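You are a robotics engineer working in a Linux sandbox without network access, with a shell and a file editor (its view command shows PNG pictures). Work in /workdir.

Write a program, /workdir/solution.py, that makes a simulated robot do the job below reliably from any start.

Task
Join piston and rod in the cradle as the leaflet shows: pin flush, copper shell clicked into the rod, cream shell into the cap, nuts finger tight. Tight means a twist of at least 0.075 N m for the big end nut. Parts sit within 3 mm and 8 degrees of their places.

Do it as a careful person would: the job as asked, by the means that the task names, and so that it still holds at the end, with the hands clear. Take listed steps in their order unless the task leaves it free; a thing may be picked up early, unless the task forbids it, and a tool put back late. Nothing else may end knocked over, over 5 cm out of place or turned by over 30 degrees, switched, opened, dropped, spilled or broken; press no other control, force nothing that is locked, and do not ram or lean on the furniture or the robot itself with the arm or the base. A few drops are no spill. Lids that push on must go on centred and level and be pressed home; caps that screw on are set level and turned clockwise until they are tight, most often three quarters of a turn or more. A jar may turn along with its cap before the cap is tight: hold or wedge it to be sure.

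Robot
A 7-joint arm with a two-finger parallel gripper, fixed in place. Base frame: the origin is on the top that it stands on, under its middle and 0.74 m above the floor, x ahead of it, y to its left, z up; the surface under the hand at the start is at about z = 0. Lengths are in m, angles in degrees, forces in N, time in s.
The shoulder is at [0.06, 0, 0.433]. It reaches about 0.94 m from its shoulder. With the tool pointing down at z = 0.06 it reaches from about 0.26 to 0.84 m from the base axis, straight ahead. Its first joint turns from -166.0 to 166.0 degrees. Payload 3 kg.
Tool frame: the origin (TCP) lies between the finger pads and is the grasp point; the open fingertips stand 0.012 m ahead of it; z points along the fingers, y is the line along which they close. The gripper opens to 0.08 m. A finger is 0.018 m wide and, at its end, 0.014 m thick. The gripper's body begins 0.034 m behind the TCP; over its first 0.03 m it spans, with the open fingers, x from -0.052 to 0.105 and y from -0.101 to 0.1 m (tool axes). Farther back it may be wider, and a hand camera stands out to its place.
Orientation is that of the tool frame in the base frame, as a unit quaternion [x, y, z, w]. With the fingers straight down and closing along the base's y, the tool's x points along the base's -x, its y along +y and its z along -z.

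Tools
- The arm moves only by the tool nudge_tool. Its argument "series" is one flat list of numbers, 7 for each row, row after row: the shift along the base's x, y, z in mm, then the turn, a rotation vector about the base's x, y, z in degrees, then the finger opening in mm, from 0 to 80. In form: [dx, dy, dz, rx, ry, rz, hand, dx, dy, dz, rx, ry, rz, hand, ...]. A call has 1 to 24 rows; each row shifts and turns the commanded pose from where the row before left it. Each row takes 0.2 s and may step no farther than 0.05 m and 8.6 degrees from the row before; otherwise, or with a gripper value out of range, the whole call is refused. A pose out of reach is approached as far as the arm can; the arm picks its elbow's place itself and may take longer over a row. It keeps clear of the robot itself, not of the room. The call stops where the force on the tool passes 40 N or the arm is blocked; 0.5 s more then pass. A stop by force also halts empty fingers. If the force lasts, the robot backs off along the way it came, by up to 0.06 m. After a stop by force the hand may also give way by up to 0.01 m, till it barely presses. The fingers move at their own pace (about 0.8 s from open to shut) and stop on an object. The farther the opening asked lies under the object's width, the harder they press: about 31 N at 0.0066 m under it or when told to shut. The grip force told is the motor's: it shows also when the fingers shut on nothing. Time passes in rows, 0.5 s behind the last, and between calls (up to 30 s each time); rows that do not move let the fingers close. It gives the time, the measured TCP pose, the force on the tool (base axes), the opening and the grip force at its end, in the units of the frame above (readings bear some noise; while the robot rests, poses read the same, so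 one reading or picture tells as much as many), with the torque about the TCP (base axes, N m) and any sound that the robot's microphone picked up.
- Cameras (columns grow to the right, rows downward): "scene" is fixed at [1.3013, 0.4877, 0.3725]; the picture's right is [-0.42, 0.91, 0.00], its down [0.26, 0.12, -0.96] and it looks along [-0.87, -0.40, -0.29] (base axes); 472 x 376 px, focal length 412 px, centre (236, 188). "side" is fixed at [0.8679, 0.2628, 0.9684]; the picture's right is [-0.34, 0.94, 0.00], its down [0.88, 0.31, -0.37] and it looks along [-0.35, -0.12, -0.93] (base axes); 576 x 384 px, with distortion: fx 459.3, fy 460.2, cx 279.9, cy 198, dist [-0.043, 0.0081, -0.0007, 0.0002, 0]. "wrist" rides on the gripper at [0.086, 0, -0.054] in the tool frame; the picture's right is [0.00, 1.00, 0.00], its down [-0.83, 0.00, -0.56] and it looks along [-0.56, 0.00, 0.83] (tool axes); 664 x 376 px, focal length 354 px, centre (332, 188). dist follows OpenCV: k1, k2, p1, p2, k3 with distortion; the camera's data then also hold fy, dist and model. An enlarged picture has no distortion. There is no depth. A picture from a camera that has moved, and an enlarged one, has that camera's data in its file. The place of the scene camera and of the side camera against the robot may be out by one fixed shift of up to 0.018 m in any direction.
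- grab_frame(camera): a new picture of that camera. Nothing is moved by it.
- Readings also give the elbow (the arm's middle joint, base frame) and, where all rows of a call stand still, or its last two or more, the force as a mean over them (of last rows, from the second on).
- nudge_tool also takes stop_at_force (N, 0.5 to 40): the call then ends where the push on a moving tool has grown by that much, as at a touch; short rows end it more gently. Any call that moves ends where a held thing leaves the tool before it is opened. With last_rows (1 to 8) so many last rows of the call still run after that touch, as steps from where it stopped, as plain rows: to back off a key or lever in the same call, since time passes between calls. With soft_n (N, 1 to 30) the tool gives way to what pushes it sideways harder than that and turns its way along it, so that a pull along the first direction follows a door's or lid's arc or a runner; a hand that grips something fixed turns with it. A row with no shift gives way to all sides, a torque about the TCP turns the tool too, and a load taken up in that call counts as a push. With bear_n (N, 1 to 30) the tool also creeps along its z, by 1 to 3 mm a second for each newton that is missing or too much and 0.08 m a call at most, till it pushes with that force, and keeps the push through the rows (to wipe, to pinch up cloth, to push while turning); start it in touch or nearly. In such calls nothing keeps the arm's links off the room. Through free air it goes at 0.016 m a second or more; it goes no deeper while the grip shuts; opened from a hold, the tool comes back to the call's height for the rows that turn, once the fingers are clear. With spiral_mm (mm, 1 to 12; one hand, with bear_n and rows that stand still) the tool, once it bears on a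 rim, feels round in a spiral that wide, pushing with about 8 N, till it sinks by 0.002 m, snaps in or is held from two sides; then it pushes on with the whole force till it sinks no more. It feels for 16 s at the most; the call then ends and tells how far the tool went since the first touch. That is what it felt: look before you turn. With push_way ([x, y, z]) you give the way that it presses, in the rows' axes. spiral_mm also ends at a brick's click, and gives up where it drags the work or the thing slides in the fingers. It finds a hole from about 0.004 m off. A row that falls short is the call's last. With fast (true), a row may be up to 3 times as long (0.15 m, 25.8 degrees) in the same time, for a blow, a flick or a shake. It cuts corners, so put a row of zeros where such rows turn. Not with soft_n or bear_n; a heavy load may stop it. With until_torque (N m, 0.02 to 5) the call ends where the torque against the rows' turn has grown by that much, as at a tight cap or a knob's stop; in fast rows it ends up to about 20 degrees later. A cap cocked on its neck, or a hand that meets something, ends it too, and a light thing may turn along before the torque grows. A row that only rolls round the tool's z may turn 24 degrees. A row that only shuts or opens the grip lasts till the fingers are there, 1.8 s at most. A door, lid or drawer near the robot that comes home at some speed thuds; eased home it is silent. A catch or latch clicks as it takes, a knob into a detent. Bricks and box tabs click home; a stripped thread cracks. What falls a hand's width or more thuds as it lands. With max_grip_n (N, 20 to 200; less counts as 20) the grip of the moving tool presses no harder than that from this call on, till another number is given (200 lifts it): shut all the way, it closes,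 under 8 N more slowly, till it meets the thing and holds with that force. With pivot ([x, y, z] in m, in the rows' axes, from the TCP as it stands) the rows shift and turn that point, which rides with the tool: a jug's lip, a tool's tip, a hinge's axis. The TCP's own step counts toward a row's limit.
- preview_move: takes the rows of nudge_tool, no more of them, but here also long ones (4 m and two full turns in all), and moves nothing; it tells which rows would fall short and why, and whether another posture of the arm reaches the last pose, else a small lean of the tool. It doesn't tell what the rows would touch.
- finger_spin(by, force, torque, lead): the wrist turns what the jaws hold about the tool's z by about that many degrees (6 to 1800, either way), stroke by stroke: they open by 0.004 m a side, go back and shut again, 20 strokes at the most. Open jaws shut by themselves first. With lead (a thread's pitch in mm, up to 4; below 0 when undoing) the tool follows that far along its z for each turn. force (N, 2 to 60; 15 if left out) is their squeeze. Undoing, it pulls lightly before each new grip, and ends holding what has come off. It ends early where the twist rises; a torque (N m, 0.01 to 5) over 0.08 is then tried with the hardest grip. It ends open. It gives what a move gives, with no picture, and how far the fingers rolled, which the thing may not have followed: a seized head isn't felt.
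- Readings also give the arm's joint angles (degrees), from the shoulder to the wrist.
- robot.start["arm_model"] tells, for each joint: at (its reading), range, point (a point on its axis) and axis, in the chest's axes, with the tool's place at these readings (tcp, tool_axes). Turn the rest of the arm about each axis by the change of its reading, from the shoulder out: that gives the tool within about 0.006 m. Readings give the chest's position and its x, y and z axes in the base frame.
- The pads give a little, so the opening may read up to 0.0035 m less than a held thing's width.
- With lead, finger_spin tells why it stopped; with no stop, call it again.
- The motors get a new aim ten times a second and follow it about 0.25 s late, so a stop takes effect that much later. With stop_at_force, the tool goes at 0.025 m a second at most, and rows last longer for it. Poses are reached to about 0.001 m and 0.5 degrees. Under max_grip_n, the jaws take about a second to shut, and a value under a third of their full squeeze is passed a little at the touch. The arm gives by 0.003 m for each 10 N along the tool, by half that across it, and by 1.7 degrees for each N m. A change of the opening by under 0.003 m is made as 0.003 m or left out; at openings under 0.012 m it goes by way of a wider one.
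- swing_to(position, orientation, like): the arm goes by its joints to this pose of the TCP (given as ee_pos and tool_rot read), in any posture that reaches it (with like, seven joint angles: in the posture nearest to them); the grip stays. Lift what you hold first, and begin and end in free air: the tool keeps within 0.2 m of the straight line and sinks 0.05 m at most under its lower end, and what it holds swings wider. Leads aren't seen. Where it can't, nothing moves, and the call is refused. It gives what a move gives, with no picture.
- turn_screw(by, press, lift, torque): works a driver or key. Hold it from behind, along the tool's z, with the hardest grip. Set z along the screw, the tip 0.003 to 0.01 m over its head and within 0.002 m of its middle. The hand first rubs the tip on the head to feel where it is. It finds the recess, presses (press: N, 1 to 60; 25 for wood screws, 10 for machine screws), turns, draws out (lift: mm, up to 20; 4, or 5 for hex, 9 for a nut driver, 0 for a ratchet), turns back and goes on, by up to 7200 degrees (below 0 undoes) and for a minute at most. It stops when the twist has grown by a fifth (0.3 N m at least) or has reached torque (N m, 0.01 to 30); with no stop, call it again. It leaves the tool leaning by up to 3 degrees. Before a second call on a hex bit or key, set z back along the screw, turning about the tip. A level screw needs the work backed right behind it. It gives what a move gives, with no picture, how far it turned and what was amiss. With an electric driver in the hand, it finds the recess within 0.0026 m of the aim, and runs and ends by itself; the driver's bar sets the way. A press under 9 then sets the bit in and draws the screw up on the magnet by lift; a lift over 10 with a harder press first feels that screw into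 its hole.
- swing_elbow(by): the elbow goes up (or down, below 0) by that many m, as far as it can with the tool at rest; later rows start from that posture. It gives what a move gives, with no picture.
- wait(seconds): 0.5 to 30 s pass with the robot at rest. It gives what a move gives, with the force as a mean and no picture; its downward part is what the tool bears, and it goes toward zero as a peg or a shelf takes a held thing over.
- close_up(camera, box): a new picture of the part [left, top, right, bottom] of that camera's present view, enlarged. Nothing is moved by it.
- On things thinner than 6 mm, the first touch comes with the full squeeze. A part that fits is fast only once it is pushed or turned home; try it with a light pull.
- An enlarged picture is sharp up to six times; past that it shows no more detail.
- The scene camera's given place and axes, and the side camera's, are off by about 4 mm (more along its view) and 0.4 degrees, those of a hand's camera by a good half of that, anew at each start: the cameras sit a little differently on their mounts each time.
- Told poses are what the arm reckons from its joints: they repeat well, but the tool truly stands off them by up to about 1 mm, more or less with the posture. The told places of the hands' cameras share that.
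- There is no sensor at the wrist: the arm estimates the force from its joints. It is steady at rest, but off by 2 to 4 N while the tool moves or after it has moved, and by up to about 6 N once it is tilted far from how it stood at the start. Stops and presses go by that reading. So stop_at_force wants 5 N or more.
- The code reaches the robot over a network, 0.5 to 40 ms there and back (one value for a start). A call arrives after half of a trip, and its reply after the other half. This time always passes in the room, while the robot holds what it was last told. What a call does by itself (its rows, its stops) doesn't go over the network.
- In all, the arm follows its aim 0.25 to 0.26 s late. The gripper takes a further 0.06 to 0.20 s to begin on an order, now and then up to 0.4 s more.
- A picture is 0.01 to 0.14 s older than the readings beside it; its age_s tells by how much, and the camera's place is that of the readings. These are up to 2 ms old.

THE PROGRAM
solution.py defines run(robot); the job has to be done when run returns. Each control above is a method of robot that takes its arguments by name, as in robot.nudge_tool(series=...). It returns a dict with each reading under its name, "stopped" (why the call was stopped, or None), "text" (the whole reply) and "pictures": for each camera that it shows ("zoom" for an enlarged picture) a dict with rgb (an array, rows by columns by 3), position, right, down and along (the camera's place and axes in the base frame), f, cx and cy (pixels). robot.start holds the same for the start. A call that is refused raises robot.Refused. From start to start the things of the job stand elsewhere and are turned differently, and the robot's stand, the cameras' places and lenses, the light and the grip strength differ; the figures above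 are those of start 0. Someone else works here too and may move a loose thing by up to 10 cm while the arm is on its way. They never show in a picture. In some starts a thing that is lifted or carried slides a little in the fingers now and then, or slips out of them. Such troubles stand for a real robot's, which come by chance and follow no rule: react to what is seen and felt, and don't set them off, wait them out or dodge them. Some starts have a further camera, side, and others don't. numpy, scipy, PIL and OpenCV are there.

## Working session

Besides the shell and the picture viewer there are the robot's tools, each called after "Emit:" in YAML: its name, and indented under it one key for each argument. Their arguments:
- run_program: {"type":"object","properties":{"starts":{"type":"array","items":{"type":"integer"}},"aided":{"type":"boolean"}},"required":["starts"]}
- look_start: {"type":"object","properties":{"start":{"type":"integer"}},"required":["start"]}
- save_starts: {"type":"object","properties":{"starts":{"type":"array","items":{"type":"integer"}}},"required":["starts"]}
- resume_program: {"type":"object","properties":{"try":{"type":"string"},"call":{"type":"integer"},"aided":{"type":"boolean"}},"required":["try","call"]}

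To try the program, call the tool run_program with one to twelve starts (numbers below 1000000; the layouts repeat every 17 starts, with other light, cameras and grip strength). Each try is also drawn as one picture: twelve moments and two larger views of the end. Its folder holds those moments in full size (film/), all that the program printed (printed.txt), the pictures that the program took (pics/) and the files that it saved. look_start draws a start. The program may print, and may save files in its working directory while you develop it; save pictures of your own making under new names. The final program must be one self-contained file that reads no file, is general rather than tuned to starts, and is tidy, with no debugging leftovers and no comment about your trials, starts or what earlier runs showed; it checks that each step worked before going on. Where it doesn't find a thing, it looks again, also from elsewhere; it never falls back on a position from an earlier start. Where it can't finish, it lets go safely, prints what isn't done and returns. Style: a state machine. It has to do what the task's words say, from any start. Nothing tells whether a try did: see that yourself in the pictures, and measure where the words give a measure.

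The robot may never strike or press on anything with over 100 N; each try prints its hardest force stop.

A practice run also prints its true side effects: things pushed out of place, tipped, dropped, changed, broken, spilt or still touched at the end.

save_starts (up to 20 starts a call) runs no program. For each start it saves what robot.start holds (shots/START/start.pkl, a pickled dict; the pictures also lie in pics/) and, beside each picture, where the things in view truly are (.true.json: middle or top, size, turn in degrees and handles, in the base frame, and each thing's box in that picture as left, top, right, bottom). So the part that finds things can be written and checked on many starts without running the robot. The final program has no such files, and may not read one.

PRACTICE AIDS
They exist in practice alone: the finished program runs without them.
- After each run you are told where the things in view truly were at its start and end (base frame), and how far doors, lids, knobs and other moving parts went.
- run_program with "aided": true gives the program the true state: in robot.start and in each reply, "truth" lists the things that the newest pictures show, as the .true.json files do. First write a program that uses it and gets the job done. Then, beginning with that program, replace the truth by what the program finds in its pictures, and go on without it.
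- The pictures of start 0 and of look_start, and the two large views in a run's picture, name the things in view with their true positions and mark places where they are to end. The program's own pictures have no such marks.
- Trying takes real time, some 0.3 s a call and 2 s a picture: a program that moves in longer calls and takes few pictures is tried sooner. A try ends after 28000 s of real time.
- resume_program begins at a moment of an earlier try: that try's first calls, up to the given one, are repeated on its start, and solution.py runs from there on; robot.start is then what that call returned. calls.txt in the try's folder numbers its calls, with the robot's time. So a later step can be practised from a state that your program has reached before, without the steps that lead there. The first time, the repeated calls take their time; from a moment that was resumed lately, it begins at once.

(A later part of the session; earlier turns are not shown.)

Emit:
run_program:
  starts: [307,308,314,318,320,309,311,315]

```text
start 307: the program ran to its end; ended at 1214 s after 632 calls; force stops 0; side effects: none; picture: runs/029_start307/film.png
truly, at the start (base frame, m): slipper piston middle [0.181, 0.305, 0.036], turned -27.0 degrees; forged rod middle [0.273, 0.139, 0.022], turned -54.0 degrees; bright piston pin middle [0.499, 0.52, 0.02], turned -43.0 degrees; big end cap middle [0.457, 0.483, 0.027], turned 38.0 degrees; copper rod shell middle [0.562, 0.307, 0.011], turned 152.0 degrees; cream cap shell middle [0.426, 0.438, 0.023], turned 79.0 degrees; big end nut middle [0.489, 0.346, 0.019], turned 69.0 degrees; big end nut middle [0.715, 0.483, 0.007], turned -142.0 degrees; piston cradle middle [0.343, 0.35, 0.089], turned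 45.0 degrees; piston job board middle [0.357, 0.336, 0.012], turned 45.0 degrees; piston leaflet middle [0.192, 0.617, 0.133], turned 56.0 degrees
truly, at the end (base frame, m): slipper piston middle [0.343, 0.349, 0.069], turned -136.0 degrees; forged rod middle [0.338, 0.355, 0.132], turned -136.0 degrees; bright piston pin middle [0.343, 0.349, 0.071], turned 134.0 degrees; big end cap middle [0.332, 0.361, 0.19], turned 44.0 degrees; copper rod shell middle [0.335, 0.358, 0.164], turned -136.0 degrees; cream cap shell middle [0.333, 0.36, 0.186], turned 43.0 degrees; big end nut middle [0.311, 0.382, 0.198], turned 2.0 degrees; big end nut middle [0.352, 0.34, 0.205], turned -121.0 degrees; piston cradle middle [0.343, 0.35, 0.089], turned 45.0 degrees; piston job board middle [0.357, 0.336, 0.012], turned 45.0 degrees; piston leaflet middle [0.192, 0.617, 0.133], turned 56.0 degrees
Setback: the fingers did not get the pin.
Piston and rod are joined.

start 308: the program ran to its end; ended at 1034 s after 519 calls; force stops 0; side effects: none; picture: runs/029_start308/film.png
truly, at the start (base frame, m): slipper piston middle [0.314, 0.18, 0.036], turned 161.0 degrees; forged rod middle [0.379, 0.033, 0.022], turned -54.0 degrees; bright piston pin middle [0.604, 0.414, 0.02], turned -42.0 degrees; big end cap middle [0.546, 0.16, 0.027], turned 88.0 degrees; copper rod shell middle [0.525, 0.401, 0.023], turned -59.0 degrees; cream cap shell middle [0.625, 0.208, 0.023], turned -143.0 degrees; big end nut middle [0.633, 0.543, 0.007], turned 97.0 degrees; big end nut middle [0.601, 0.311, 0.019], turned -44.0 degrees; piston leaflet middle [0.179, 0.432, 0.133], turned 38.0 degrees; piston cradle middle [0.449, 0.244, 0.089], turned 45.0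 degrees
truly, at the end (base frame, m): slipper piston middle [0.449, 0.244, 0.069], turned -135.0 degrees; forged rod middle [0.444, 0.249, 0.132], turned -136.0 degrees; bright piston pin middle [0.449, 0.243, 0.071], turned 134.0 degrees; big end cap middle [0.438, 0.255, 0.19], turned -136.0 degrees; copper rod shell middle [0.441, 0.252, 0.164], turned 44.0 degrees; cream cap shell middle [0.439, 0.255, 0.186], turned 46.0 degrees; big end nut middle [0.458, 0.235, 0.205], turned 117.0 degrees; big end nut middle [0.417, 0.277, 0.197], turned -121.0 degrees; piston cradle middle [0.449, 0.244, 0.089], turned 45.0 degrees; piston job board middle [0.463, 0.23, 0.012], turned 45.0 degrees; piston leaflet middle [0.179, 0.432, 0.133], turned 38.0 degrees
Piston and rod are joined.

start 314: the program ran to its end; ended at 1536 s after 1202 calls; force stops 1, the hardest at 40 N; side effects: none; picture: runs/029_start314/film.png
truly, at the start (base frame, m): slipper piston middle [0.262, 0.134, 0.036], turned 45.0 degrees; forged rod middle [0.344, 0.068, 0.022], turned -51.0 degrees; bright piston pin middle [0.569, 0.449, 0.02], turned -44.0 degrees; big end cap middle [0.54, 0.143, 0.021], turned 66.0 degrees; copper rod shell middle [0.76, 0.427, 0.011], turned 96.0 degrees; cream cap shell middle [0.59, 0.301, 0.023], turned 152.0 degrees; big end nut middle [0.501, 0.343, 0.019], turned -121.0 degrees; big end nut middle [0.36, 0.369, 0.019], turned 117.0 degrees; piston leaflet middle [0.18, 0.498, 0.133], turned 50.0 degrees; piston cradle middle [0.414, 0.279, 0.089], turned 45.0 degrees; piston job board middle [0.428, 0.265, 0.012], turned 45.0 degrees
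truly, at the end (base frame, m): slipper piston middle [0.414, 0.279, 0.07], turned 45.0 degrees; forged rod middle [0.409, 0.285, 0.132], turned -135.0 degrees; bright piston pin middle [0.415, 0.28, 0.071], turned 135.0 degrees; big end cap middle [0.54, 0.142, 0.021], turned 66.0 degrees; copper rod shell middle [0.406, 0.288, 0.164], turned 45.0 degrees; cream cap shell middle [0.59, 0.302, 0.023], turned 152.0 degrees; big end nut middle [0.501, 0.343, 0.019], turned -121.0 degrees; big end nut middle [0.361, 0.369, 0.019], turned 117.0 degrees; piston cradle middle [0.414, 0.28, 0.089], turned 45.0 degrees; piston job board middle [0.428, 0.265, 0.012], turned 45.0 degrees; piston leaflet middle [0.18, 0.498, 0.133], turned 50.0 degrees
Setback: the copper shell does not click in.
Setback: the fingers met something on their way to the copper shell.
Setback: the fingers met something on their way to the copper shell.
Setback: the arm was held up: the force on the tool passed its limit at 40 N (the readings are from after the stop); the commanded pose is now the measured one.
Setback: the copper shell has slipped out of the fingers.
Setback: the copper shell is nowhere to be seen.
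Setback: the copper shell is nowhere to be seen.
Setback: the copper shell is nowhere to be seen.
Setback: the copper shell is nowhere to be seen.
Not fitted: copper shell, cream shell, cap, first nut, second nut.

start 318: the program ran to its end; ended at 1185 s after 613 calls; force stops 0; side effects: none; picture: runs/029_start318/film.png
truly, at the start (base frame, m): slipper piston middle [0.303, 0.178, 0.036], turned -63.0 degrees; forged rod middle [0.344, 0.068, 0.022], turned -52.0 degrees; bright piston pin middle [0.569, 0.449, 0.02], turned -41.0 degrees; big end cap middle [0.501, 0.072, 0.015], turned -44.0 degrees; copper rod shell middle [0.486, 0.148, 0.023], turned -59.0 degrees; cream cap shell middle [0.599, 0.231, 0.023], turned 44.0 degrees; big end nut middle [0.738, 0.458, 0.007], turned 135.0 degrees; big end nut middle [0.615, 0.551, 0.007], turned 171.0 degrees; piston cradle middle [0.414, 0.279, 0.089], turned 45.0 degrees; piston job board middle [0.428, 0.265, 0.012], turned 45.0 degrees; piston leaflet middle [0.212, 0.501, 0.133], turned 53.0 degrees
truly, at the end (base frame, m): slipper piston middle [0.414, 0.279, 0.069], turned 44.0 degrees; forged rod middle [0.408, 0.284, 0.132], turned -136.0 degrees; bright piston pin middle [0.414, 0.279, 0.071], turned 134.0 degrees; big end cap middle [0.403, 0.29, 0.19], turned 44.0 degrees; copper rod shell middle [0.405, 0.287, 0.164], turned -136.0 degrees; cream cap shell middle [0.403, 0.29, 0.186], turned 46.0 degrees; big end nut middle [0.382, 0.312, 0.197], turned -121.0 degrees; big end nut middle [0.422, 0.27, 0.205], turned -122.0 degrees; piston cradle middle [0.414, 0.279, 0.089], turned 45.0 degrees; piston job board middle [0.428, 0.265, 0.012], turned 45.0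 degrees; piston leaflet middle [0.212, 0.501, 0.133], turned 53.0 degrees
Piston and rod are joined.

start 320: the program ran to its end; ended at 1444 s after 998 calls; force stops 0; side effects: wr nut1 on the floor; picture: runs/029_start320/film.png
truly, at the start (base frame, m): slipper piston middle [0.277, 0.241, 0.036], turned 45.0 degrees; forged rod middle [0.309, 0.104, 0.022], turned -52.0 degrees; bright piston pin middle [0.534, 0.485, 0.02], turned -42.0 degrees; big end cap middle [0.686, 0.507, 0.015], turned -167.0 degrees; copper rod shell middle [0.457, 0.125, 0.011], turned 102.0 degrees; cream cap shell middle [0.41, 0.176, 0.023], turned -178.0 degrees; big end nut middle [0.538, 0.21, 0.007], turned 69.0 degrees; big end nut middle [0.616, 0.265, 0.007], turned -103.0 degrees; piston leaflet middle [0.198, 0.583, 0.133], turned 36.0 degrees; piston cradle middle [0.378, 0.315, 0.089], turned 45.0 degrees
truly, at the end (base frame, m): slipper piston middle [0.379, 0.314, 0.069], turned 44.0 degrees; forged rod middle [0.373, 0.32, 0.132], turned -136.0 degrees; bright piston pin middle [0.379, 0.314, 0.071], turned -46.0 degrees; big end cap middle [0.368, 0.326, 0.19], turned -136.0 degrees; copper rod shell middle [0.37, 0.323, 0.164], turned -136.0 degrees; cream cap shell middle [0.368, 0.326, 0.186], turned -136.0 degrees; big end nut middle [1.411, 0.717, -0.733], turned -136.0 degrees; big end nut middle [0.346, 0.347, 0.198], turned -122.0 degrees; piston cradle middle [0.378, 0.315, 0.089], turned 45.0 degrees; piston job board middle [0.392, 0.301, 0.012], turned 45.0 degrees; piston leaflet middle [0.198, 0.583, 0.133], turned 36.0 degrees
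Setback: the piston has slipped out of the fingers.
Setback: the rod has slipped out of the fingers.
Setback: the rod has shifted in the fingers.
Setback: the second nut has slipped out of the fingers.
Setback: the second nut is not where it seemed to be.
Setback: the second nut is not where it seemed to be.
Setback: the second nut is not where it seemed to be.
Setback: the second nut cannot be got at.
Setback: the second nut is not where it seemed to be.
Not fitted: second nut.

start 309: the program ran to its end; ended at 1322 s after 717 calls; force stops 0; side effects: none; picture: runs/029_start309/film.png
truly, at the start (base frame, m): slipper piston middle [0.219, 0.31, 0.036], turned 179.0 degrees; forged rod middle [0.345, 0.241, 0.022], turned -9.0 degrees; bright piston pin middle [0.235, 0.67, 0.02], turned 2.0 degrees; big end cap middle [0.434, 0.58, 0.017], turned -51.0 degrees; copper rod shell middle [0.149, 0.565, 0.023], turned 1.0 degrees; cream cap shell middle [0.349, 0.599, 0.023], turned 28.0 degrees; big end nut middle [0.217, 0.57, 0.019], turned 40.0 degrees; big end nut middle [0.435, 0.432, 0.007], turned 175.0 degrees; piston cradle middle [0.245, 0.44, 0.089], turned 90.0 degrees; piston leaflet middle [-0.088, 0.463, 0.133], turned 95.0 degrees; piston job board middle [0.265, 0.44, 0.012], turned 90.0 degrees
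truly, at the end (base frame, m): slipper piston middle [0.246, 0.44, 0.069], turned -91.0 degrees; forged rod middle [0.238, 0.44, 0.132], turned -91.0 degrees; bright piston pin middle [0.246, 0.439, 0.071], turned 179.0 degrees; big end cap middle [0.23, 0.44, 0.19], turned 89.0 degrees; copper rod shell middle [0.234, 0.44, 0.164], turned -91.0 degrees; cream cap shell middle [0.23, 0.44, 0.186], turned 88.0 degrees; big end nut middle [0.2, 0.44, 0.197], turned -15.0 degrees; big end nut middle [0.258, 0.439, 0.205], turned -75.0 degrees; piston cradle middle [0.245, 0.44, 0.089], turned 90.0 degrees; piston job board middle [0.265, 0.44, 0.012], turned 90.0 degrees; piston leaflet middle [-0.088, 0.463, 0.133], turned 95.0 degrees
Setback: the cream shell has slipped out of the fingers.
Piston and rod are joined.

start 311: the program ran to its end; ended at 1580 s after 933 calls; force stops 0; side effects: none; picture: runs/029_start311/film.png
truly, at the start (base frame, m): slipper piston middle [0.283, 0.06, 0.036], turned 4.0 degrees; forged rod middle [0.241, -0.095, 0.022], turned -99.0 degrees; bright piston pin middle [0.67, 0.015, 0.02], turned -88.0 degrees; big end cap middle [0.511, -0.122, 0.027], turned -46.0 degrees; copper rod shell middle [0.324, -0.187, 0.01], turned -85.0 degrees; cream cap shell middle [0.591, -0.175, 0.017], turned -153.0 degrees; big end nut middle [0.781, 0.124, 0.007], turned 92.0 degrees; big end nut middle [0.455, -0.196, 0.007], turned -152.0 degrees; piston cradle middle [0.44, 0.005, 0.089], turned 0.0 degrees; piston job board middle [0.44, -0.015, 0.012], turned 0.0 degrees; piston leaflet middle [0.347, 0.318, 0.133], turned -7.0 degrees
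truly, at the end (base frame, m): slipper piston middle [0.44, 0.004, 0.069], turned 179.0 degrees; forged rod middle [0.44, 0.012, 0.132], turned -180.0 degrees; bright piston pin middle [0.44, 0.004, 0.071], turned -91.0 degrees; big end cap middle [0.44, 0.02, 0.19], turned 0.0 degrees; copper rod shell middle [0.44, 0.016, 0.164], turned -180.0 degrees; cream cap shell middle [0.44, 0.02, 0.186], turned 179.0 degrees; big end nut middle [0.44, -0.008, 0.205], turned 13.0 degrees; big end nut middle [0.44, 0.05, 0.197], turned -105.0 degrees; piston cradle middle [0.44, 0.005, 0.089], turned 0.0 degrees; piston job board middle [0.44, -0.015, 0.012], turned 0.0 degrees; piston leaflet middle [0.347, 0.318, 0.133], turned -7.0 degrees
Setback: the piston has slipped out of the fingers.
Setback: the rod has slipped out of the fingers.
Setback: the copper shell has slipped out of the fingers.
Setback: swing_to was refused: it found no way there; nothing moved.
Setback: swing_to was refused: it found no way there; nothing moved.
Setback: swing_to was refused: it found no way there; nothing moved.
Setback: the copper shell has slipped out of the fingers.
Piston and rod are joined.

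start 315: the program ran to its end; ended at 1140 s after 583 calls; force stops 0; side effects: none; picture: runs/029_start315/film.png
truly, at the start (base frame, m): slipper piston middle [0.505, 0.039, 0.032], turned -63.0 degrees; forged rod middle [0.344, -0.002, 0.022], turned -72.0 degrees; bright piston pin middle [0.569, 0.379, 0.02], turned -43.0 degrees; big end cap middle [0.568, 0.129, 0.027], turned 79.0 degrees; copper rod shell middle [0.636, 0.167, 0.012], turned 38.0 degrees; cream cap shell middle [0.506, 0.303, 0.023], turned -33.0 degrees; big end nut middle [0.539, 0.188, 0.019], turned -108.0 degrees; big end nut middle [0.454, 0.325, 0.019], turned 96.0 degrees; piston leaflet middle [0.272, 0.49, 0.133], turned 30.0 degrees; piston cradle middle [0.414, 0.209, 0.089], turned 45.0 degrees
truly, at the end (base frame, m): slipper piston middle [0.414, 0.208, 0.069], turned 44.0 degrees; forged rod middle [0.408, 0.214, 0.132], turned -136.0 degrees; bright piston pin middle [0.414, 0.209, 0.071], turned -45.0 degrees; big end cap middle [0.402, 0.219, 0.19], turned -136.0 degrees; copper rod shell middle [0.405, 0.217, 0.164], turned 44.0 degrees; cream cap shell middle [0.403, 0.219, 0.186], turned 45.0 degrees; big end nut middle [0.422, 0.199, 0.205], turned -123.0 degrees; big end nut middle [0.382, 0.241, 0.198], turned 92.0 degrees; piston cradle middle [0.414, 0.209, 0.089], turned 45.0 degrees; piston job board middle [0.428, 0.195, 0.012], turned 45.0 degrees; piston leaflet middle [0.272, 0.49, 0.133], turned 30.0 degrees
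Piston and rod are joined.
```

```bash
cd /workdir; python3 dev/sum.py 029 | cut -c1-220 | head -150; cat dev/sum.py
```

```text
307 L1 Sea:pis Sta:rod Lay:pin [fingers did not get the pin.] Ins:pin Lay:cop Cli:cop Lay:cre Cli:cre Lay:cap Fit:cap Lay:fir Run:fir Lay:sec Run:sec DONE
308 L2 Sea:pis Sta:rod Ins:pin Cli:cop Cli:cre Lay:cap Fit:cap Run:fir Lay:sec Run:sec DONE
309 L3 ? Sea:pis Sta:rod Ins:pin retry0.8, 0.0) 5.15 retry-0.8, 0.0) 22.63 retry0.0, 0.8) 0.86 Lay:cop Cli:cop Lay:cap Cli:cre [cream shell has slipped out of the fingers.] Lay:cre Cli:cre Lay:cap Fit:cap Lay:fir Run:fir
311 L5 ? Sea:pis [piston has slipped out of the fingers.] Sea:pis retry0.8, 0.0) 7.57 retry-0.8, 0.0) 5.95 Sta:rod [rod has slipped out of the fingers.] Sta:rod Ins:pin Lay:cop Cli:cop [copper shell has slipped out of th
314 L8 Sea:pis Cle:cop~ Sta:rod retry0.8, 0.0) 23.85 retry-0.8, 0.0) 24.04 retry0.0, 0.8) 24.12 retry0.0, -0.8) 23.51 retry1.6, 0.0) 0.9 Ins:pin Cli:cop [copper shell does not click in.] Lay:cop [fingers met something on
315 L9 ? Sea:pis Sta:rod Ins:pin Lay:cop Cli:cop Lay:cre Cli:cre Lay:cap Fit:cap Run:fir Lay:sec Run:sec DONE
318 L12 ? ? Sea:pis Sta:rod Ins:pin Cli:cop Cli:cre Lay:cap Fit:cap Lay:fir Run:fir Lay:sec Run:sec DONE
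320 L14 ? Sea:pis [piston has slipped out of the fingers.] Sea:pis Sta:rod [rod has slipped out of the fingers.] Sta:rod [rod has shifted in the fingers.] Sta:rod Ins:pin Lay:cop Cli:cop Lay:cap Cli:cre Lay:cap Fit:cap R
"""sum.py RUN: compact summary of the dev logs"""
import sys,glob,re
for d in sorted(glob.glob(f'/workdir/runs/{sys.argv[1]}_*'),key=lambda d:int(d.split('start')[-1])):
    s=int(d.split('start')[-1]); out=[]
    for l in open(d+'/log.txt'):
        if l.startswith('plan'):
            w=l.split(); out.append(w[1][:3]+':'+w[2][:3]+('~' if 'skew (0, 0, 0)' not in l else ''))
        elif l.startswith(('Setback','In doubt','Not fit')): out.append('['+l.strip().replace('Setback: the ','')[:60]+']')
        elif l.startswith('enter') and '(0, 0)' not in l: out.append('retry'+l.split('(')[1].strip())
        elif l.startswith('Piston and'): out.append('DONE')
        elif 'measure failed' in l: out.append('?')
    print(s,f'L{s%17}',' '.join(out))
```

```bash
cd /workdir && cat src/d_arm.py src/g_hand.py src/i_job.py
```

```text
# --------------------------------------------------------------------------------------- arm

class Setback(Exception):
    """A step did not work out and has to be looked at again."""


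class Unreachable(Setback):
    """The arm has no clear way to a pose."""


class Lost(Setback):
    """A part is not where it was thought to be."""

    def __init__(self, part, how):
        super().__init__(f'the {part.name} {how}')
        self.part = part


class Kinematics:
    """The arm's geometry, for choosing postures before it moves."""
    READY = np.radians([0, 10, 0, 125, 0, 55, -45])
    SWEEP = np.array([1, 1, 1, 1, 0.7, 0.7, 0.3])       # how much room each joint's turn takes

    def __init__(self, start):
        model, chest = start['arm_model'], np.array(start['chest position'])
        self.rest, self.limits = np.radians(model['at']), np.radians(model['range'])
        self.points, self.axes = np.array(model['point']) + chest, unit(np.array(model['axis']))
        self.tool = pose(np.array(model['tcp']) + chest,
                         Rotation.from_matrix(np.transpose(model['tool_axes'])).as_matrix())
        self.limits = self.limits + np.radians([3, -3])
        self.limits[1, 0] = np.radians(-60)
        self.limits[2] = np.radians([-75, 75])
        self.limits[3, 0] = np.radians(30)
        elbow, wrist = self.points[3], self.points[5]
        along = unit(wrist - elbow)
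        across = unit(self.axes[5] - along * (along @ self.axes[5]))
        forearm = pose(wrist, np.c_[np.cross(across, along), across, along])
        self.forearm = Boxes([[-55, 55, -60, 125, -200, 50], [-65, 65, -65, 65, -400, -200]]).at(forearm)

    def chain(self, q):
        """The motion of each link away from the rest posture, for an array of postures."""
        links, T = [], np.eye(4)
        for angles, axis, point in zip((q - self.rest).T, self.axes, self.points):
            K = np.cross(np.eye(3), axis)
            joint = np.tile(np.eye(4), (len(q), 1, 1))
            joint[:, :3, :3] += np.sin(angles)[:, None, None] * K + (1 - np.cos(angles))[:, None, None] * K @ K
            joint[:, :3, 3] = point - joint[:, :3, :3] @ point
            T = T @ joint
            links.append(T)
        return np.stack(links, 1)

    def tools(self, q):
        return self.chain(np.asarray(q))[:, -1] @ self.tool

    def strain(self, q):
        """How awkward postures are: near a limit, with the elbow aside or the wrist straight."""
        room = np.degrees(np.minimum(q - self.limits[:, 0], self.limits[:, 1] - q))
        return (2 * np.exp(-room / [10, 10, 10, 5, 10, 10, 12]).sum(1) + 0.5 * q[:, 2] ** 2 + 0.05 * q[:, 4] ** 2
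                + np.exp(-(q[:, 5] + np.radians(10)).clip(0) / 0.3))

    def solve(self, targets, q, ease=0.15):
        """Postures that reach the targets, starting from q, and which of them do."""
        targets, q = np.reshape(targets, (-1, 4, 4)), np.array(q, float).reshape(-1, 7)
        for round_ in range(45):
            links = self.chain(q)
            tool = links[:, -1] @ self.tool
            spin = Rotation.from_matrix(targets[:, :3, :3] @ tool[:, :3, :3].transpose(0, 2, 1)).as_rotvec()
            error = np.c_[targets[:, :3, 3] - tool[:, :3, 3], 0.3 * spin]
            axes = (links[..., :3, :3] @ self.axes[..., None])[..., 0]
            points = (links[..., :3, :3] @ self.points[..., None])[..., 0] + links[..., :3, 3]
            J = np.concatenate([np.cross(axes, tool[:, None, :3, 3] - points), 0.3 * axes], 2)
            relief = np.zeros_like(q)
            if round_ < 35:
                base = self.strain(q)
                relief = ease * np.transpose([(base - self.strain(q + 1e-3 * e)) / 1e-3 for e in np.eye(7)])
                relief = relief.clip(-0.2, 0.2)
            rest = error - (relief[:, None] @ J)[:, 0]
            step = relief + (J @ np.linalg.solve(J.transpose(0, 2, 1) @ J + 3e-4 * np.eye(6), rest[..., None]))[..., 0]
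            q = np.clip(q + step / np.maximum(np.abs(step).max(1, keepdims=True) / 0.4, 1), *self.limits.T)
        return q, np.linalg.norm(error, axis=1) < 1 * MM

    def postures(self, targets, obstacles):
        """The least awkward clear posture for each target, and its strain (infinite if there is none)."""
        targets = np.reshape(targets, (-1, 4, 4))
        wrists = np.radians([(0, -150), (0, 30), (90, -120), (-90, -120), (90, 0), (-90, 60)])
        seeds = np.tile(self.READY, (len(targets), len(wrists), 1))
        seeds[..., 0] = np.arctan2(targets[:, 1, 3], targets[:, 0, 3] - self.points[0, 0])[:, None]
        seeds[..., [4, 6]] = wrists
        q, reached = self.solve(np.repeat(targets, len(wrists), 0), seeds)
        reached[reached] = self.clear(q[reached], obstacles, 10)
        strain = np.where(reached, self.strain(q), np.inf).reshape(len(targets), -1)
        best = np.arange(len(targets)), strain.argmin(1)
        return q.reshape(seeds.shape)[best], strain[best]

    def ways_out(self, q):
        """A posture, and others that draw its tool back, lift it or take it farther from the shoulder."""
        tool = self.tools([q])[0]
        outward = unit((tool[:3, 3] - self.points[0]) * [1, 1, 0])
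        targets = [moved(tool @ shift(z=-back), (up * EZ + out * outward) * MM)
                   for back, up, out in product((0, 50), (0, 50, 100, 160, 230, 320), (0, 80, 160, -80))][1:]
        postures, reached = self.solve(targets, [q] * len(targets), ease=0.03)
        raised = [q - np.radians([0, shoulder, 0, elbow, 0, 0, 0])
                  for shoulder, elbow in product((10, 25, 45), (0, 15, 35))]
        return np.vstack([q, postures[reached], np.clip(raised, *self.limits.T)])

    def clear(self, q, obstacles, margin=0):
        """Whether the forearm keeps off the obstacles and the hand off the forearm."""
        if not len(q):
            return np.zeros(0, bool)
        links = self.chain(q)
        hand = np.linalg.inv(links[:, 4]) @ links[:, 6] @ self.tool
        return (self.forearm.gap(links[:, 4], obstacles) > margin) & (HAND.gap(hand, self.forearm) > margin)


class Arm:
    """The robot's moves and pictures, in poses."""

    def __init__(self, robot):
        self.robot = robot
        self.kinematics = Kinematics(robot.start)
        self.lens = robot.start['pictures']['wrist']
        self.correction = np.eye(4)
        self.grip = 80.0
        self.sounds = ''
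        self.read(robot.start)
        self.aim = self.pose

    def read(self, reply):
        self.reply = reply
        self.pose = pose(reply['ee_pos'], Rotation.from_quat(reply['tool_rot']).as_matrix())
        self.q = np.radians(reply['joint angles'])
        self.opening = reply['opening'] / MM
        self.force = np.array(reply['force'])
        self.sounds += ''.join(line for line in reply['text'].splitlines() if line.startswith('heard'))
        return reply

    def call(self, name, **arguments):
        try:
            return self.read(getattr(self.robot, name)(**arguments))
        except self.robot.Refused as refusal:
            raise Unreachable(f'{name} was refused: {refusal}')

    def go(self, *targets, step=20, slack=6, **options):
        """Move straight through the targets, by step mm a row; returns whether nothing stopped the arm."""
        rows, corners = [], [self.aim, *targets]
        for last, target in zip(corners, targets):
            way = (target[:3, 3] - last[:3, 3]) / MM
            spin = Rotation.from_matrix(target[:3, :3] @ last[:3, :3].T).as_rotvec(degrees=True)
            count = int(max(np.linalg.norm(way) / step, np.linalg.norm(spin) / 6)) + 1
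            rows += [[*way / count, *spin / count, self.grip]] * count
        for first in range(0, len(rows), 24):
            self.call('nudge_tool', series=np.ravel(rows[first:first + 24]).tolist(), **options)
            if self.reply['stopped']:
                break
        arrived = not self.reply['stopped'] and apart(self.pose, targets[-1])[0] < slack
        self.aim = targets[-1] if arrived else self.pose
        if len(targets) == 1 and 'line' in (self.reply['stopped'] or ''):
            along = unit(way + 1e-9)
            self.aim = moved(corners[0], along * (along @ (self.pose - corners[0])[:3, 3]))
        return arrived

    def glide(self, *targets, **options):
        """Move straight through what should be free air."""
        arrived = self.go(*targets, **options)
        if not self.reply['stopped'] and apart(self.pose, targets[-1])[0] > 0.9:
            self.aim = self.pose
            arrived = self.go(targets[-1], **options)
        if not arrived:
            raise Setback(f'the arm was held up: {self.reply["stopped"]}')

    def press(self, target, force):
        """Touch what lies on the way to a target and push it straight on, until it snaps or bears the force."""
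        along, unloaded = unit((target - self.aim)[:3, 3]), self.force
        self.sounds = ''
        self.go(target, step=2, stop_at_force=5)
        for _ in range(16):
            load = self.force - unloaded
            print('press', (self.pose - target)[:3, 3] / MM, load, self.sounds)
            if self.sounds or -load @ along > force:
                break
            aside = load - along * (load @ along)
            if not self.go(moved(self.aim, (2 * along + 0.15 * aside) * MM), slack=30):
                break

    def set_grip(self, opening, **options):
        self.grip = float(np.clip(opening, 0, 80))
        self.call('nudge_tool', series=[0, 0, 0, 0, 0, 0, self.grip], **options)

    def swing(self, target, q):
        self.call('swing_to', position=target[:3, 3].tolist(), like=np.degrees(q).tolist(),
                  orientation=Rotation.from_matrix(target[:3, :3]).as_quat().tolist())
        arrived = not self.reply['stopped'] and apart(self.pose, target)[0] < 6
        self.aim = target if arrived else self.pose
        if not arrived:
            raise Setback(f'the arm was held up: {self.reply["stopped"]}')

    def route(self, goal, obstacles, load):
        """The postures along a short clear way to a goal posture: out into the open, across and in again."""
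        arm = self.kinematics
        body = HAND + WRIST + fingers(self.opening) + load
        ends = arm.tools([self.q, goal])
        end_gaps = body.gaps(ends, obstacles)
        slopes = np.where(end_gaps < -5, 0.6, 0.1)
        exits, entries = arm.ways_out(self.q), arm.ways_out(goal)
        stops = np.vstack([exits, entries])

        @cache
        def clear(first, second, margin):
            way = np.linspace(stops[first], stops[second], int(np.abs(stops[first] - stops[second]).max() / 0.04) + 2)
            tools = arm.tools(way)
            travelled = np.linalg.norm(tools[:, None, :3, 3] - ends[:, :3, 3], axis=2) / MM
            needed = np.minimum(end_gaps - 1 + slopes * travelled[..., None], margin).min(1)
            return (body.gaps(tools, obstacles) > needed).all() and arm.clear(way[travelled.min(1) > 15], obstacles).all()

        lengths = np.linalg.norm((stops[:, None] - stops) * arm.SWEEP, axis=2)
        ways = [(0, out, back, len(exits)) for out in range(len(exits)) for back in range(len(exits), len(stops))]
        ways.sort(key=lambda way: lengths[way[:-1], way[1:]].sum())
        for margin, patience in (25, 40), (10, 40), (4, 300):
            begun = (way for way in ways if clear(*way[:2], margin) and clear(*way[2:], margin))
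            for way in islice(begun, patience):
                if clear(*way[1:3], margin):
                    return [q for a, b in zip(stops[list(way)], stops[list(way[1:])])
                            for q in np.linspace(a, b, int(np.ceil(np.abs((b - a) * arm.SWEEP).max() / 0.8)) + 1)[1:]][:-1]
        raise Unreachable('there is no clear way for the arm')

    def travel(self, target, goal, obstacles, load=Boxes()):
        """Take the tool, and the load that it holds, to a pose and posture without touching anything."""
        for q in self.route(goal, obstacles, load):
            self.swing(self.kinematics.tools([q])[0], q)
        self.swing(target, goal)

    def travel_to_best(self, targets, costs, obstacles):
        """Go to the cheapest of some poses that the arm can reach."""
        targets = np.array(targets)
        room = (HAND + WRIST + fingers(self.opening)).gap(targets, obstacles)
        costs = np.where(room > 12, costs + 3 * np.exp(-room / 15), np.inf)
        short = np.argsort(costs)[:min(np.isfinite(costs).sum(), 200)]
        if len(short):
            q, strain = self.kinematics.postures(targets[short], obstacles)
            total = costs[short] + strain + 0.25 * np.abs((q - self.q) * [1, 1, 1, 1, 1, 1, 0.5]).sum(1)
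            for k in np.argsort(total)[:min(np.isfinite(total).sum(), 5)]:
                with suppress(Unreachable):
                    return self.travel(targets[short[k]], q[k], obstacles)
        raise Unreachable('the arm cannot get to a place to look from')

    @property
    def mount(self):
        return MOUNT @ self.correction

    def drift(self, view):
        """How far the tool's told place lies from where a fitted view puts it."""
        return (self.pose - view.pose @ inverse(self.mount))[:3, 3]

    def enlarged(self, box):
        return self.robot.close_up(camera='wrist', box=[int(edge) for edge in box])['pictures']['zoom']

    def view(self, picture):
        view = View(picture, self.correction)
        view.tool = self.pose
        view.hand = fingers(self.opening).grown(0.4).at(inverse(self.mount))
        return view

    def picture(self, middle=None, radius=0.0):
        """A view of the hand camera, enlarged on a sphere if one is given."""
        lens, size = self.lens, np.array(self.lens['rgb'].shape[1::-1])
        if middle is not None:
            local = apply(inverse(self.pose @ self.mount), middle)
            half = size / 2 * max(2 * lens['f'] * radius / max(local[2], 0.02) / size[1], 1 / 6)
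            if half[0] < 0.45 * size[0]:
                centre = [lens['cx'], lens['cy']] + lens['f'] * local[:2] / max(local[2], 0.02)
                centre = np.clip(centre, half, size - half)
                return self.view(self.enlarged(np.round(np.r_[centre - half, centre + half])))
        return self.view(self.robot.grab_frame(camera='wrist')['pictures']['wrist'])

    def mosaic(self):
        """The camera's whole view, put together from its four enlarged quarters."""
        height, width = np.array(self.lens['rgb'].shape[:2]) // 2
        tiles = [[self.enlarged([x, y, x + width, y + height]) for x in (0, width)] for y in (0, height)]
        halves = [stitch(*[np.swapaxes(tile['rgb'], 0, 1) for tile in row]).swapaxes(0, 1) for row in tiles]
        return self.view({**tiles[0][0], 'rgb': stitch(*halves)})

    def camera_at(self, target, distance, heading, dip):
        """The tool's pose that points the camera at a target, along a heading and downward by dip degrees."""
        camera = pose(target) @ turn(z=heading) @ turn(y=90 + dip) @ turn(z=90) @ shift(z=-distance)
        return camera @ inverse(self.mount)


# ---------------------------------------------------------------------------------- handling

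@dataclass
class Plan:
    cost: float
    grasp: Grasp
    pick_posture: np.ndarray
    path: list                  # poses of the part, from free air to where it is let go
    place_posture: np.ndarray
    tools: list                 # the tool's poses where it takes the part and where it lets go
    outcome: np.ndarray = None  # where a part that is only laid down will come to rest


def cheapest(picks):
    return min((cost for cost, _ in picks.values()), default=np.inf)


class Hand:
    """Picks parts up, carries them and lets them go."""
    STANDOFF = shift(z=-42)

    def __init__(self, arm, bench, sight):
        self.arm, self.bench, self.sight = arm, bench, sight
        self.part = None
        self.plan = None
        self.hold = None        # the held part's pose in the tool's frame
        self.origin = None      # where the held part was taken from
        self.regrets = []       # poses of the tool in plans that failed

    def room(self, tools, opening, touched, without=()):
        """The room (mm) that the hand has at each pose; the fingers may meet the touched parts."""
        bench, tools = self.bench, np.reshape(tools, (-1, 4, 4))
        room = (HAND + WRIST).gap(tools, bench.obstacles(*without)) - 2
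        free = room > 0
        tips = fingers(opening)
        room[free] = np.minimum(room[free], 2 * tips.gap(tools[free], bench.things(*touched, *without) + CHOCKS.at(bench.cradle)) - 2)
        room[free] = np.where(tips.gap(tools[free], bench.supports()) > 0, room[free], 0)
        return room

    def costs(self, paths, openings, touched, without=()):
        """What it costs to take the tool along each path, and the posture at each path's beginning."""
        if not len(paths):
            return np.zeros(0), np.zeros((0, 7))
        paths, openings = np.array(paths), np.array(openings)
        room, costs, postures = np.full(len(paths), 30.0), np.full(len(paths), np.inf), np.zeros((len(paths), 7))
        for stage, opening in product(range(paths.shape[1])[::-1], set(openings)):
            live = (room > 0) & (openings == opening)
            room[live] = np.minimum(room[live], self.room(paths[live, stage], opening, touched, without))
        live = room > 0
        if live.any():
            arm, obstacles = self.arm.kinematics, self.bench.obstacles(*without)
            q, strain = arm.postures(paths[live, -1], obstacles)
            for stage in range(paths.shape[1] - 1)[::-1]:
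                q, reached = arm.solve(paths[live, stage], q, ease=0.02)
                strain = np.where(reached, np.maximum(strain, arm.strain(q)), np.inf)
            costs[live], postures[live] = strain + 3 * np.exp(-room[live] / 4), q
        for T in self.regrets:
            unlike = (paths[:, -1, :3] - T[:3]) / [0.4, 0.4, 0.4, 0.02]
            costs += 3 * np.exp(-(unlike ** 2).sum((1, 2)))
        return costs, postures

    def picks(self, part, grasps, hosts=()):
        """The grasps by which a part can be taken from where it lies, each with its cost and posture."""
        stages = np.array([self.STANDOFF, shift(z=-20), shift()])
        paths = [part.pose @ grasp.taking @ stages for grasp in grasps]
        costs, postures = self.costs(paths, [grasp.opening for grasp in grasps], [part, *hosts])
        return {grasp: (cost + grasp.cost, q) for grasp, cost, q in zip(grasps, costs, postures) if np.isfinite(cost)}

    def any_picks(self, part, hosts=()):
        """All picks of a part; where it is hard to get at, those with the pads askew as well."""
        grasps = part.grasps + part.other_grasps
        picks = self.picks(part, grasps, hosts)
        for more, skew in enumerate([(10, 0, 0), (0, 0, 16), (0, 0, 32)], 1):
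            if cheapest(picks) > 2.5 + more:
                picks.update(self.picks(part, [replace(grasp, skew=side * np.array(skew), cost=grasp.cost + more)
                                               for grasp in grasps for side in (1, -1) if grasp.width < 65], hosts))
        return picks

    def plans(self, part, picks, options, hosts=(), batch=150):
        """Those of the options (grasp, path of the part, cost) that the arm can carry out, the cheap ones first."""
        options = sorted(((cost + picks[grasp][0], grasp, path) for grasp, path, cost in options if grasp in picks),
                         key=lambda option: option[0])
        for first in range(0, len(options), batch):
            some = options[first:first + batch]
            costs, postures = self.costs([np.array(path) @ grasp.tool for _, grasp, path in some],
                                         [grasp.opening for _, grasp, _ in some], hosts, [part])
            plans = [Plan(cost + more + 0.05 * np.abs(picks[grasp][1] - q).sum(), grasp, picks[grasp][1], path, q,
                          [part.pose @ grasp.taking, path[-1] @ grasp.tool])
                     for (cost, grasp, path), more, q in zip(some, costs, postures) if np.isfinite(more)]
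            yield from sorted(plans, key=lambda plan: plan.cost)

    def pick(self, part, plan):
        """Take a part by the plan's grasp, after a last look that it is still there, and lift it."""
        arm, grasp = self.arm, plan.grasp
        arm.travel(part.pose @ grasp.taking @ self.STANDOFF, plan.pick_posture, self.bench.obstacles())
        arm.set_grip(grasp.opening)
        view = arm.picture(part.middle, part.shape.radius + 0.01)
        seen = self.sight.track(part, [view], [part.pose], 3, spread(0.7, 0.7), reach=1, sway=0)
        if seen.agreement < 0.45:
            raise Lost(part, 'has been moved')
        self.origin = moved(part.pose, apply(seen.pose, part.shape.middle) - part.middle + arm.drift(view))
        tool = self.origin @ grasp.taking
        arm.glide(tool @ shift(z=-28))
        if not arm.go(tool, step=2.5, stop_at_force=7) and apart(arm.pose, tool)[0] > 3.5:
            arm.glide(tool @ self.STANDOFF)
            raise Setback(f'the fingers met something on their way to the {part.name}')
        arm.set_grip(0)
        if not -5 < arm.opening - grasp.width < 2.5:
            arm.set_grip(grasp.opening)
            self.withdraw()
            raise Setback(f'the fingers did not get the {part.name}')
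        self.part, self.plan, self.hold = part, plan, inverse(arm.pose) @ tool @ inverse(grasp.tool)
        self.hold[1, 3] = inverse(grasp.tool)[1, 3]
        self.feel()
        self.move(moved(part.pose, EZ * 0.012), moved(part.pose, EZ * 0.03 - tool[:3, 2] * 0.012))

    def feel(self):
        """Make sure that the fingers still hold the part, and keep track of where it is."""
        part = self.part
        if self.arm.opening < self.plan.grasp.width - 5:
            self.part = None
            raise Lost(part, 'has slipped out of the fingers')
        part.pose = self.arm.pose @ self.hold

    def move(self, *path, **options):
        """Take the held part straight through free air."""
        try:
            self.arm.glide(*[T @ inverse(self.hold) for T in path], **options)
        finally:
            self.feel()

    def push(self, *path, force=6):
        """Take the held part along a path on which it may meet something; returns the mm left to its end."""
        self.arm.go(*[T @ inverse(self.hold) for T in path], step=2.5, stop_at_force=force)
        self.feel()
        return apart(self.part.pose, path[-1])[0]

    def carry(self, place, posture):
        """Take the held part to a place in free air."""
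        part = self.part
        try:
            self.arm.travel(place @ inverse(self.hold), posture, self.bench.obstacles(part), part.shape.boxes.at(self.hold))
        finally:
            self.feel()

    def aim(self, hosts=(), ahead=0.0):
        """Measure how the part sits in the fingers, in one picture with the things that it is to meet."""
        arm, part = self.arm, self.part
        self.feel()
        view = arm.picture(part.middle, part.shape.radius + 0.008 + ahead)
        grip, ray = inverse(self.hold), unit(part.middle - view.eye) * MM
        strays = [moved(arm.pose @ turn(y=a) @ self.hold, ray * k) for a in range(-21, 22, 3) for k in range(-6, 7, 3)]
        seen = self.sight.track(part, [view], strays, 10, spread([1.5, 0.4, 1.5], [0.5, 3, 0.5]), hosts=hosts, about=grip)
        if seen.agreement < 0.4:
            raise Setback(f'the {part.name} has shifted in the fingers')
        self.hold = inverse(arm.pose) @ seen.pose
        self.feel()

    def set_down(self, place):
        """Lower the held part onto the bench and let it go."""
        self.push(moved(place, -EZ * 0.3 * MM), force=5)
        self.release(10)
        self.withdraw()

    def put_back(self):
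        """Lay the held part down where it came from or, if there is no way there, right under the hand."""
        place = self.origin
        try:
            self.carry(moved(place, EZ * 0.03), self.plan.pick_posture)
        except Unreachable:
            place = self.bench.rested(self.part.shape, self.part.pose)
        self.set_down(place)

    def back_off(self):
        """Draw the empty hand back and up from among the things, feeling its way."""
        arm, back = self.arm, self.arm.pose @ shift(z=-25)
        if arm.pose[2, 3] < 0.3:
            arm.set_grip(arm.opening + 6)
            arm.go(back, moved(back, EZ * 0.06), step=5, stop_at_force=8)

    def release(self, gap=8):
        self.arm.set_grip(self.plan.grasp.width + gap)
        self.part = None

    def withdraw(self, distance=40):
        self.arm.glide(self.arm.aim @ shift(z=-distance))

    def reach(self, paths, costs, opening, touched):
        """Bring the empty fingers to the beginning of the cheapest of some paths of the tool; returns that path."""
        more, postures = self.costs(paths, [opening] * len(paths), touched)
        best = np.argmin(more + costs + 0.1 * np.abs(postures - self.arm.q).sum(1))
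        if not np.isfinite(more[best]):
            raise Setback(f'the fingers cannot get at the {touched[0].name}')
        self.arm.travel(paths[best][0], postures[best], self.bench.obstacles())
        self.arm.set_grip(opening)
        return paths[best]


# ------------------------------------------------------------------------------ state machine

class Job:
    """The states of the job; each does its work and returns the next one."""
    PATIENCE = 8                # rounds that one step of the leaflet may take

    def __init__(self, robot):
        self.arm, self.bench = Arm(robot), Bench()
        self.sight = Sight(self.arm, self.bench)
        self.hand = Hand(self.arm, self.bench, self.sight)
        bench = self.bench
        self.steps = [SeatPiston(self, bench.piston, [bench.fixture]),
                      StandRod(self, bench.rod, [bench.piston, bench.fixture]),
                      InsertPin(self, bench.pin, [bench.piston, bench.rod]),
                      ClickShell(self, bench.copper, bench.rod, shift(z=ROD_LENGTH)),
                      ClickShell(self, bench.cream, bench.cap, turn(y=180)),
                      FitCap(self, bench.cap, [bench.rod]),
                      RunNut(self, bench.nuts[0], 1),
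                      RunNut(self, bench.nuts[1], -1)]
        self.precautions = [Clear(step, step.part) for step in self.steps[2:]]
        self.task = self.plan = None
        self.oriented = False
        self.rounds = Counter()

    def run(self):
        state = self.orient
        while state:
            try:
                state = state()
            except Lost as loss:
                print(f'Setback: {loss}.')
                loss.part.pose, loss.part.engaged = None, False
                state = self.recover
            except Setback as setback:
                print(f'Setback: {setback}.')
                self.hand.regrets += self.plan.tools if self.plan else []
                state = self.recover

    def undone(self):
        return [step for step in self.steps if not step.part.fitted]

    def orient(self):
        self.sight.find_cradle()
        self.sight.calibrate()
        self.oriented = True
        return self.choose

    def choose(self):
        self.plan = None
        if not self.undone():
            return self.review
        self.task = step = self.undone()[0]
        if self.bench.missing():
            self.sight.survey()
        if step.part is self.bench.rod and self.precautions:
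            return self.make_room
        self.rounds[step] += 1
        if self.rounds[step] > self.PATIENCE:
            return self.leave
        if step.part.engaged:
            return self.check
        self.task, self.plan = step.prepare()
        return self.fetch

    def make_room(self):
        precaution = self.precautions[0]
        self.rounds[precaution] += 1
        if self.rounds[precaution] > 3 or not precaution.needed():
            self.precautions.remove(precaution)
            return self.choose
        self.task, self.plan = precaution.prepare()
        return self.fetch

    def fetch(self):
        self.hand.pick(self.task.part, self.plan)
        self.hand.carry(self.plan.path[0], self.plan.place_posture)
        self.hand.aim()
        return self.fit

    def fit(self):
        self.task.fit(self.plan)
        return self.check

    def check(self):
        self.task.check()
        self.task.finish()
        return self.choose

    def review(self):
        """Make sure that the later steps have not undone the first ones."""
        for step in self.steps[:3]:
            try:
                step.check()
            except Setback as setback:
                print(f'In doubt: {setback}.')
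        return self.leave

    def recover(self):
        self.plan = None
        self.rounds['setbacks'] += 1
        if self.rounds['setbacks'] > 3 * self.PATIENCE:
            return self.leave
        if self.hand.part:
            self.hand.put_back()
        self.hand.back_off()
        return self.choose if self.oriented else self.orient

    def leave(self):
        with suppress(Setback):
            if self.hand.part:
                self.hand.put_back()
        with suppress(Setback):
            if self.oriented:
                self.sight.stand_back(0, -40)
        undone = ', '.join(step.part.name for step in self.undone())
        print(f'Not fitted: {undone}.' if undone else 'Piston and rod are joined.')


def run(robot):
    Job(robot).run()
```

```bash
cd /workdir && grep -n -E "^(plan|enter|inspect|press|Setback|lean|pin left)" runs/029_start314/log.txt | cut -c1-200 | head -120
```

```text
19:plan SeatPiston piston cost 3.3 w54 skew (0, 0, 0) tilt -28 > -28 [  30.   23.   -5.  160.   77.   29. -187.] [  31.   30.   -3.  133.   51.   38. -152.]
24:enter piston (0, 0) 1.72
26:inspect piston [ 0.3  -0.13  0.35] [-0.05  0.06 -0.68]
31:plan Clear copper shell cost 8.9 w19.6 skew [10  0  0] tilt 27 > 25 [  30.   74.    1.   64.   -7.   15. -151.] [ 38.  56.  -0.  86. -35.  47. -56.]
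39:plan StandRod rod cost 3.5 w25.8 skew (0, 0, 0) tilt -10 > 80 [ -23.   31.   23.  153.  -77.   19. -150.] [ 39.  60.  -0.  75.  -6. 125.  -7.]
44:enter rod (0, 0) 23.93
47:enter rod (0, 0) 23.83
50:enter rod (0.8, 0.0) 23.85
53:enter rod (-0.8, 0.0) 24.04
56:enter rod (0.0, 0.8) 24.12
59:enter rod (0.0, -0.8) 23.51
61:enter rod (1.6, 0.0) 0.9
63:lean 2.506155656260304 (np.float64(2.506155656260304), np.float64(1.8525502661543474))
65:inspect rod [ 0.4   0.32 -0.64] [2.56 0.06 0.11]
68:plan InsertPin pin cost 4.2 w16 skew (0, 0, 0) tilt -23 > -24 [ 70.  55. -24. 104.  91.  14. -74.] [  24.   47.   17.  102.  -17.   58. -173.]
72:enter pin (0, 0) 0.45
74:pin left 1.0566143648306412
76:inspect pin [-0.55 -0.02 -0.05] [ 0. -0.  0.]
81:plan ClickShell copper shell cost 2.0 w19.6 skew (0, 0, 0) tilt 0 > 4 [ 36.  55.  -1.  90.   2.  34. -89.] [ 36.   8.   3. 147. -12.  25. -85.]
85:enter copper shell (0, 0) 0.8
87:press [-0.16  1.39  8.32] [-0.9 -0.6  1.4] 
88:press [-0.66  1.39  8.12] [-1.3 -0.4  4.7] 
89:press [0.04 1.29 8.02] [-2.4 -0.6  9.5] 
90:press [0.04 1.49 7.82] [-1.8 -1.3 14.1] 
91:press [-0.06  1.49  7.82] [-1.9 -1.2 18.9] 
92:press [0.24 1.39 7.72] [-2.9 -2.4 24.1] 
93:press [0.64 1.09 7.72] [-3.3 -2.1 26.5] 
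94:press [0.74 1.09 7.62] [-3.4 -2.2 32.8] 
95:press [0.54 1.19 7.42] [-4.3 -3.  36.1] 
97:inspect copper shell [-0.85  3.23  2.34] [-0.25  0.07 -0.53]
99:press [-0.36  0.59  8.72] [-0.6 -0.9  1.1] 
100:press [-0.46  0.59  8.52] [-0.6 -0.7  4.8] 
101:press [0.74 0.19 8.72] [ 0.  -1.9  9.3] 
102:press [0.94 0.29 8.62] [-0.7 -3.2 14.7] 
103:press [ 1.34 -0.11  8.12] [ 0.6 -1.6 15.6] 
104:press [ 1.94 -0.51  7.92] [ 0.2 -2.5 20.8] 
105:press [ 3.14 -1.11  7.72] [-1.1 -3.9 26.3] 
106:press [ 4.14 -1.81  7.82] [ 0.2 -3.4 31.7] 
107:press [ 4.34 -2.41  7.62] [-0.7 -3.5 35.8] 
108:press [ 5.14 -2.51  7.52] [-0.8 -4.  38. ] 
110:inspect copper shell [-0.67 -2.74  1.29] [-1.5  -0.09 -0.23]
112:press [-0.56  0.69  8.32] [ 0.7 -0.1  0.7] 
114:press [-0.56  0.79  7.42] [-0.2 -0.3  3.2] heard: snap
116:inspect copper shell [-0.32  1.34  1.46] [-3.56  0.26 -0.15]
117:Setback: the copper shell does not click in.
122:plan LayDown copper shell cost 6.0 w43 skew (0, 0, 0) tilt 10 > 6 [ 42.   8.   1. 142. -14.  37.  10.] [ 45.  47.   2. 101.  -9.  36. -35.]
125:Setback: the fingers met something on their way to the copper shell.
130:plan LayDown copper shell cost 6.1 w43 skew (0, 0, 0) tilt 7 > 0 [  33.    5.    8.  147.  -16.   28. -169.] [  39.   47.    8.  105.  -12.   29. -156.]
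133:Setback: the fingers met something on their way to the copper shell.
138:plan LayDown copper shell cost 6.8 w19.6 skew (0, 0, 0) tilt -11 > 0 [ 78.   9. -37. 147. -13.  25.  98.] [ 47.  49.  -1. 101.   2.  29.  44.]
141:Setback: the arm was held up: the force on the tool passed its limit at 40 N (the readings are from after the stop); the commanded pose is now the measured one.
146:plan LayDown copper shell cost 5.8 w19.6 skew (0, 0, 0) tilt -18 > -25 [  39.    8.   -2.  144.   32.   35. -125.] [  43.   50.    1.   97.   34.   45. -133.]
149:Setback: the copper shell has slipped out of the fingers.
158:Setback: the copper shell is nowhere to be seen.
169:Setback: the copper shell is nowhere to be seen.
179:Setback: the copper shell is nowhere to be seen.
189:Setback: the copper shell is nowhere to be seen.
```

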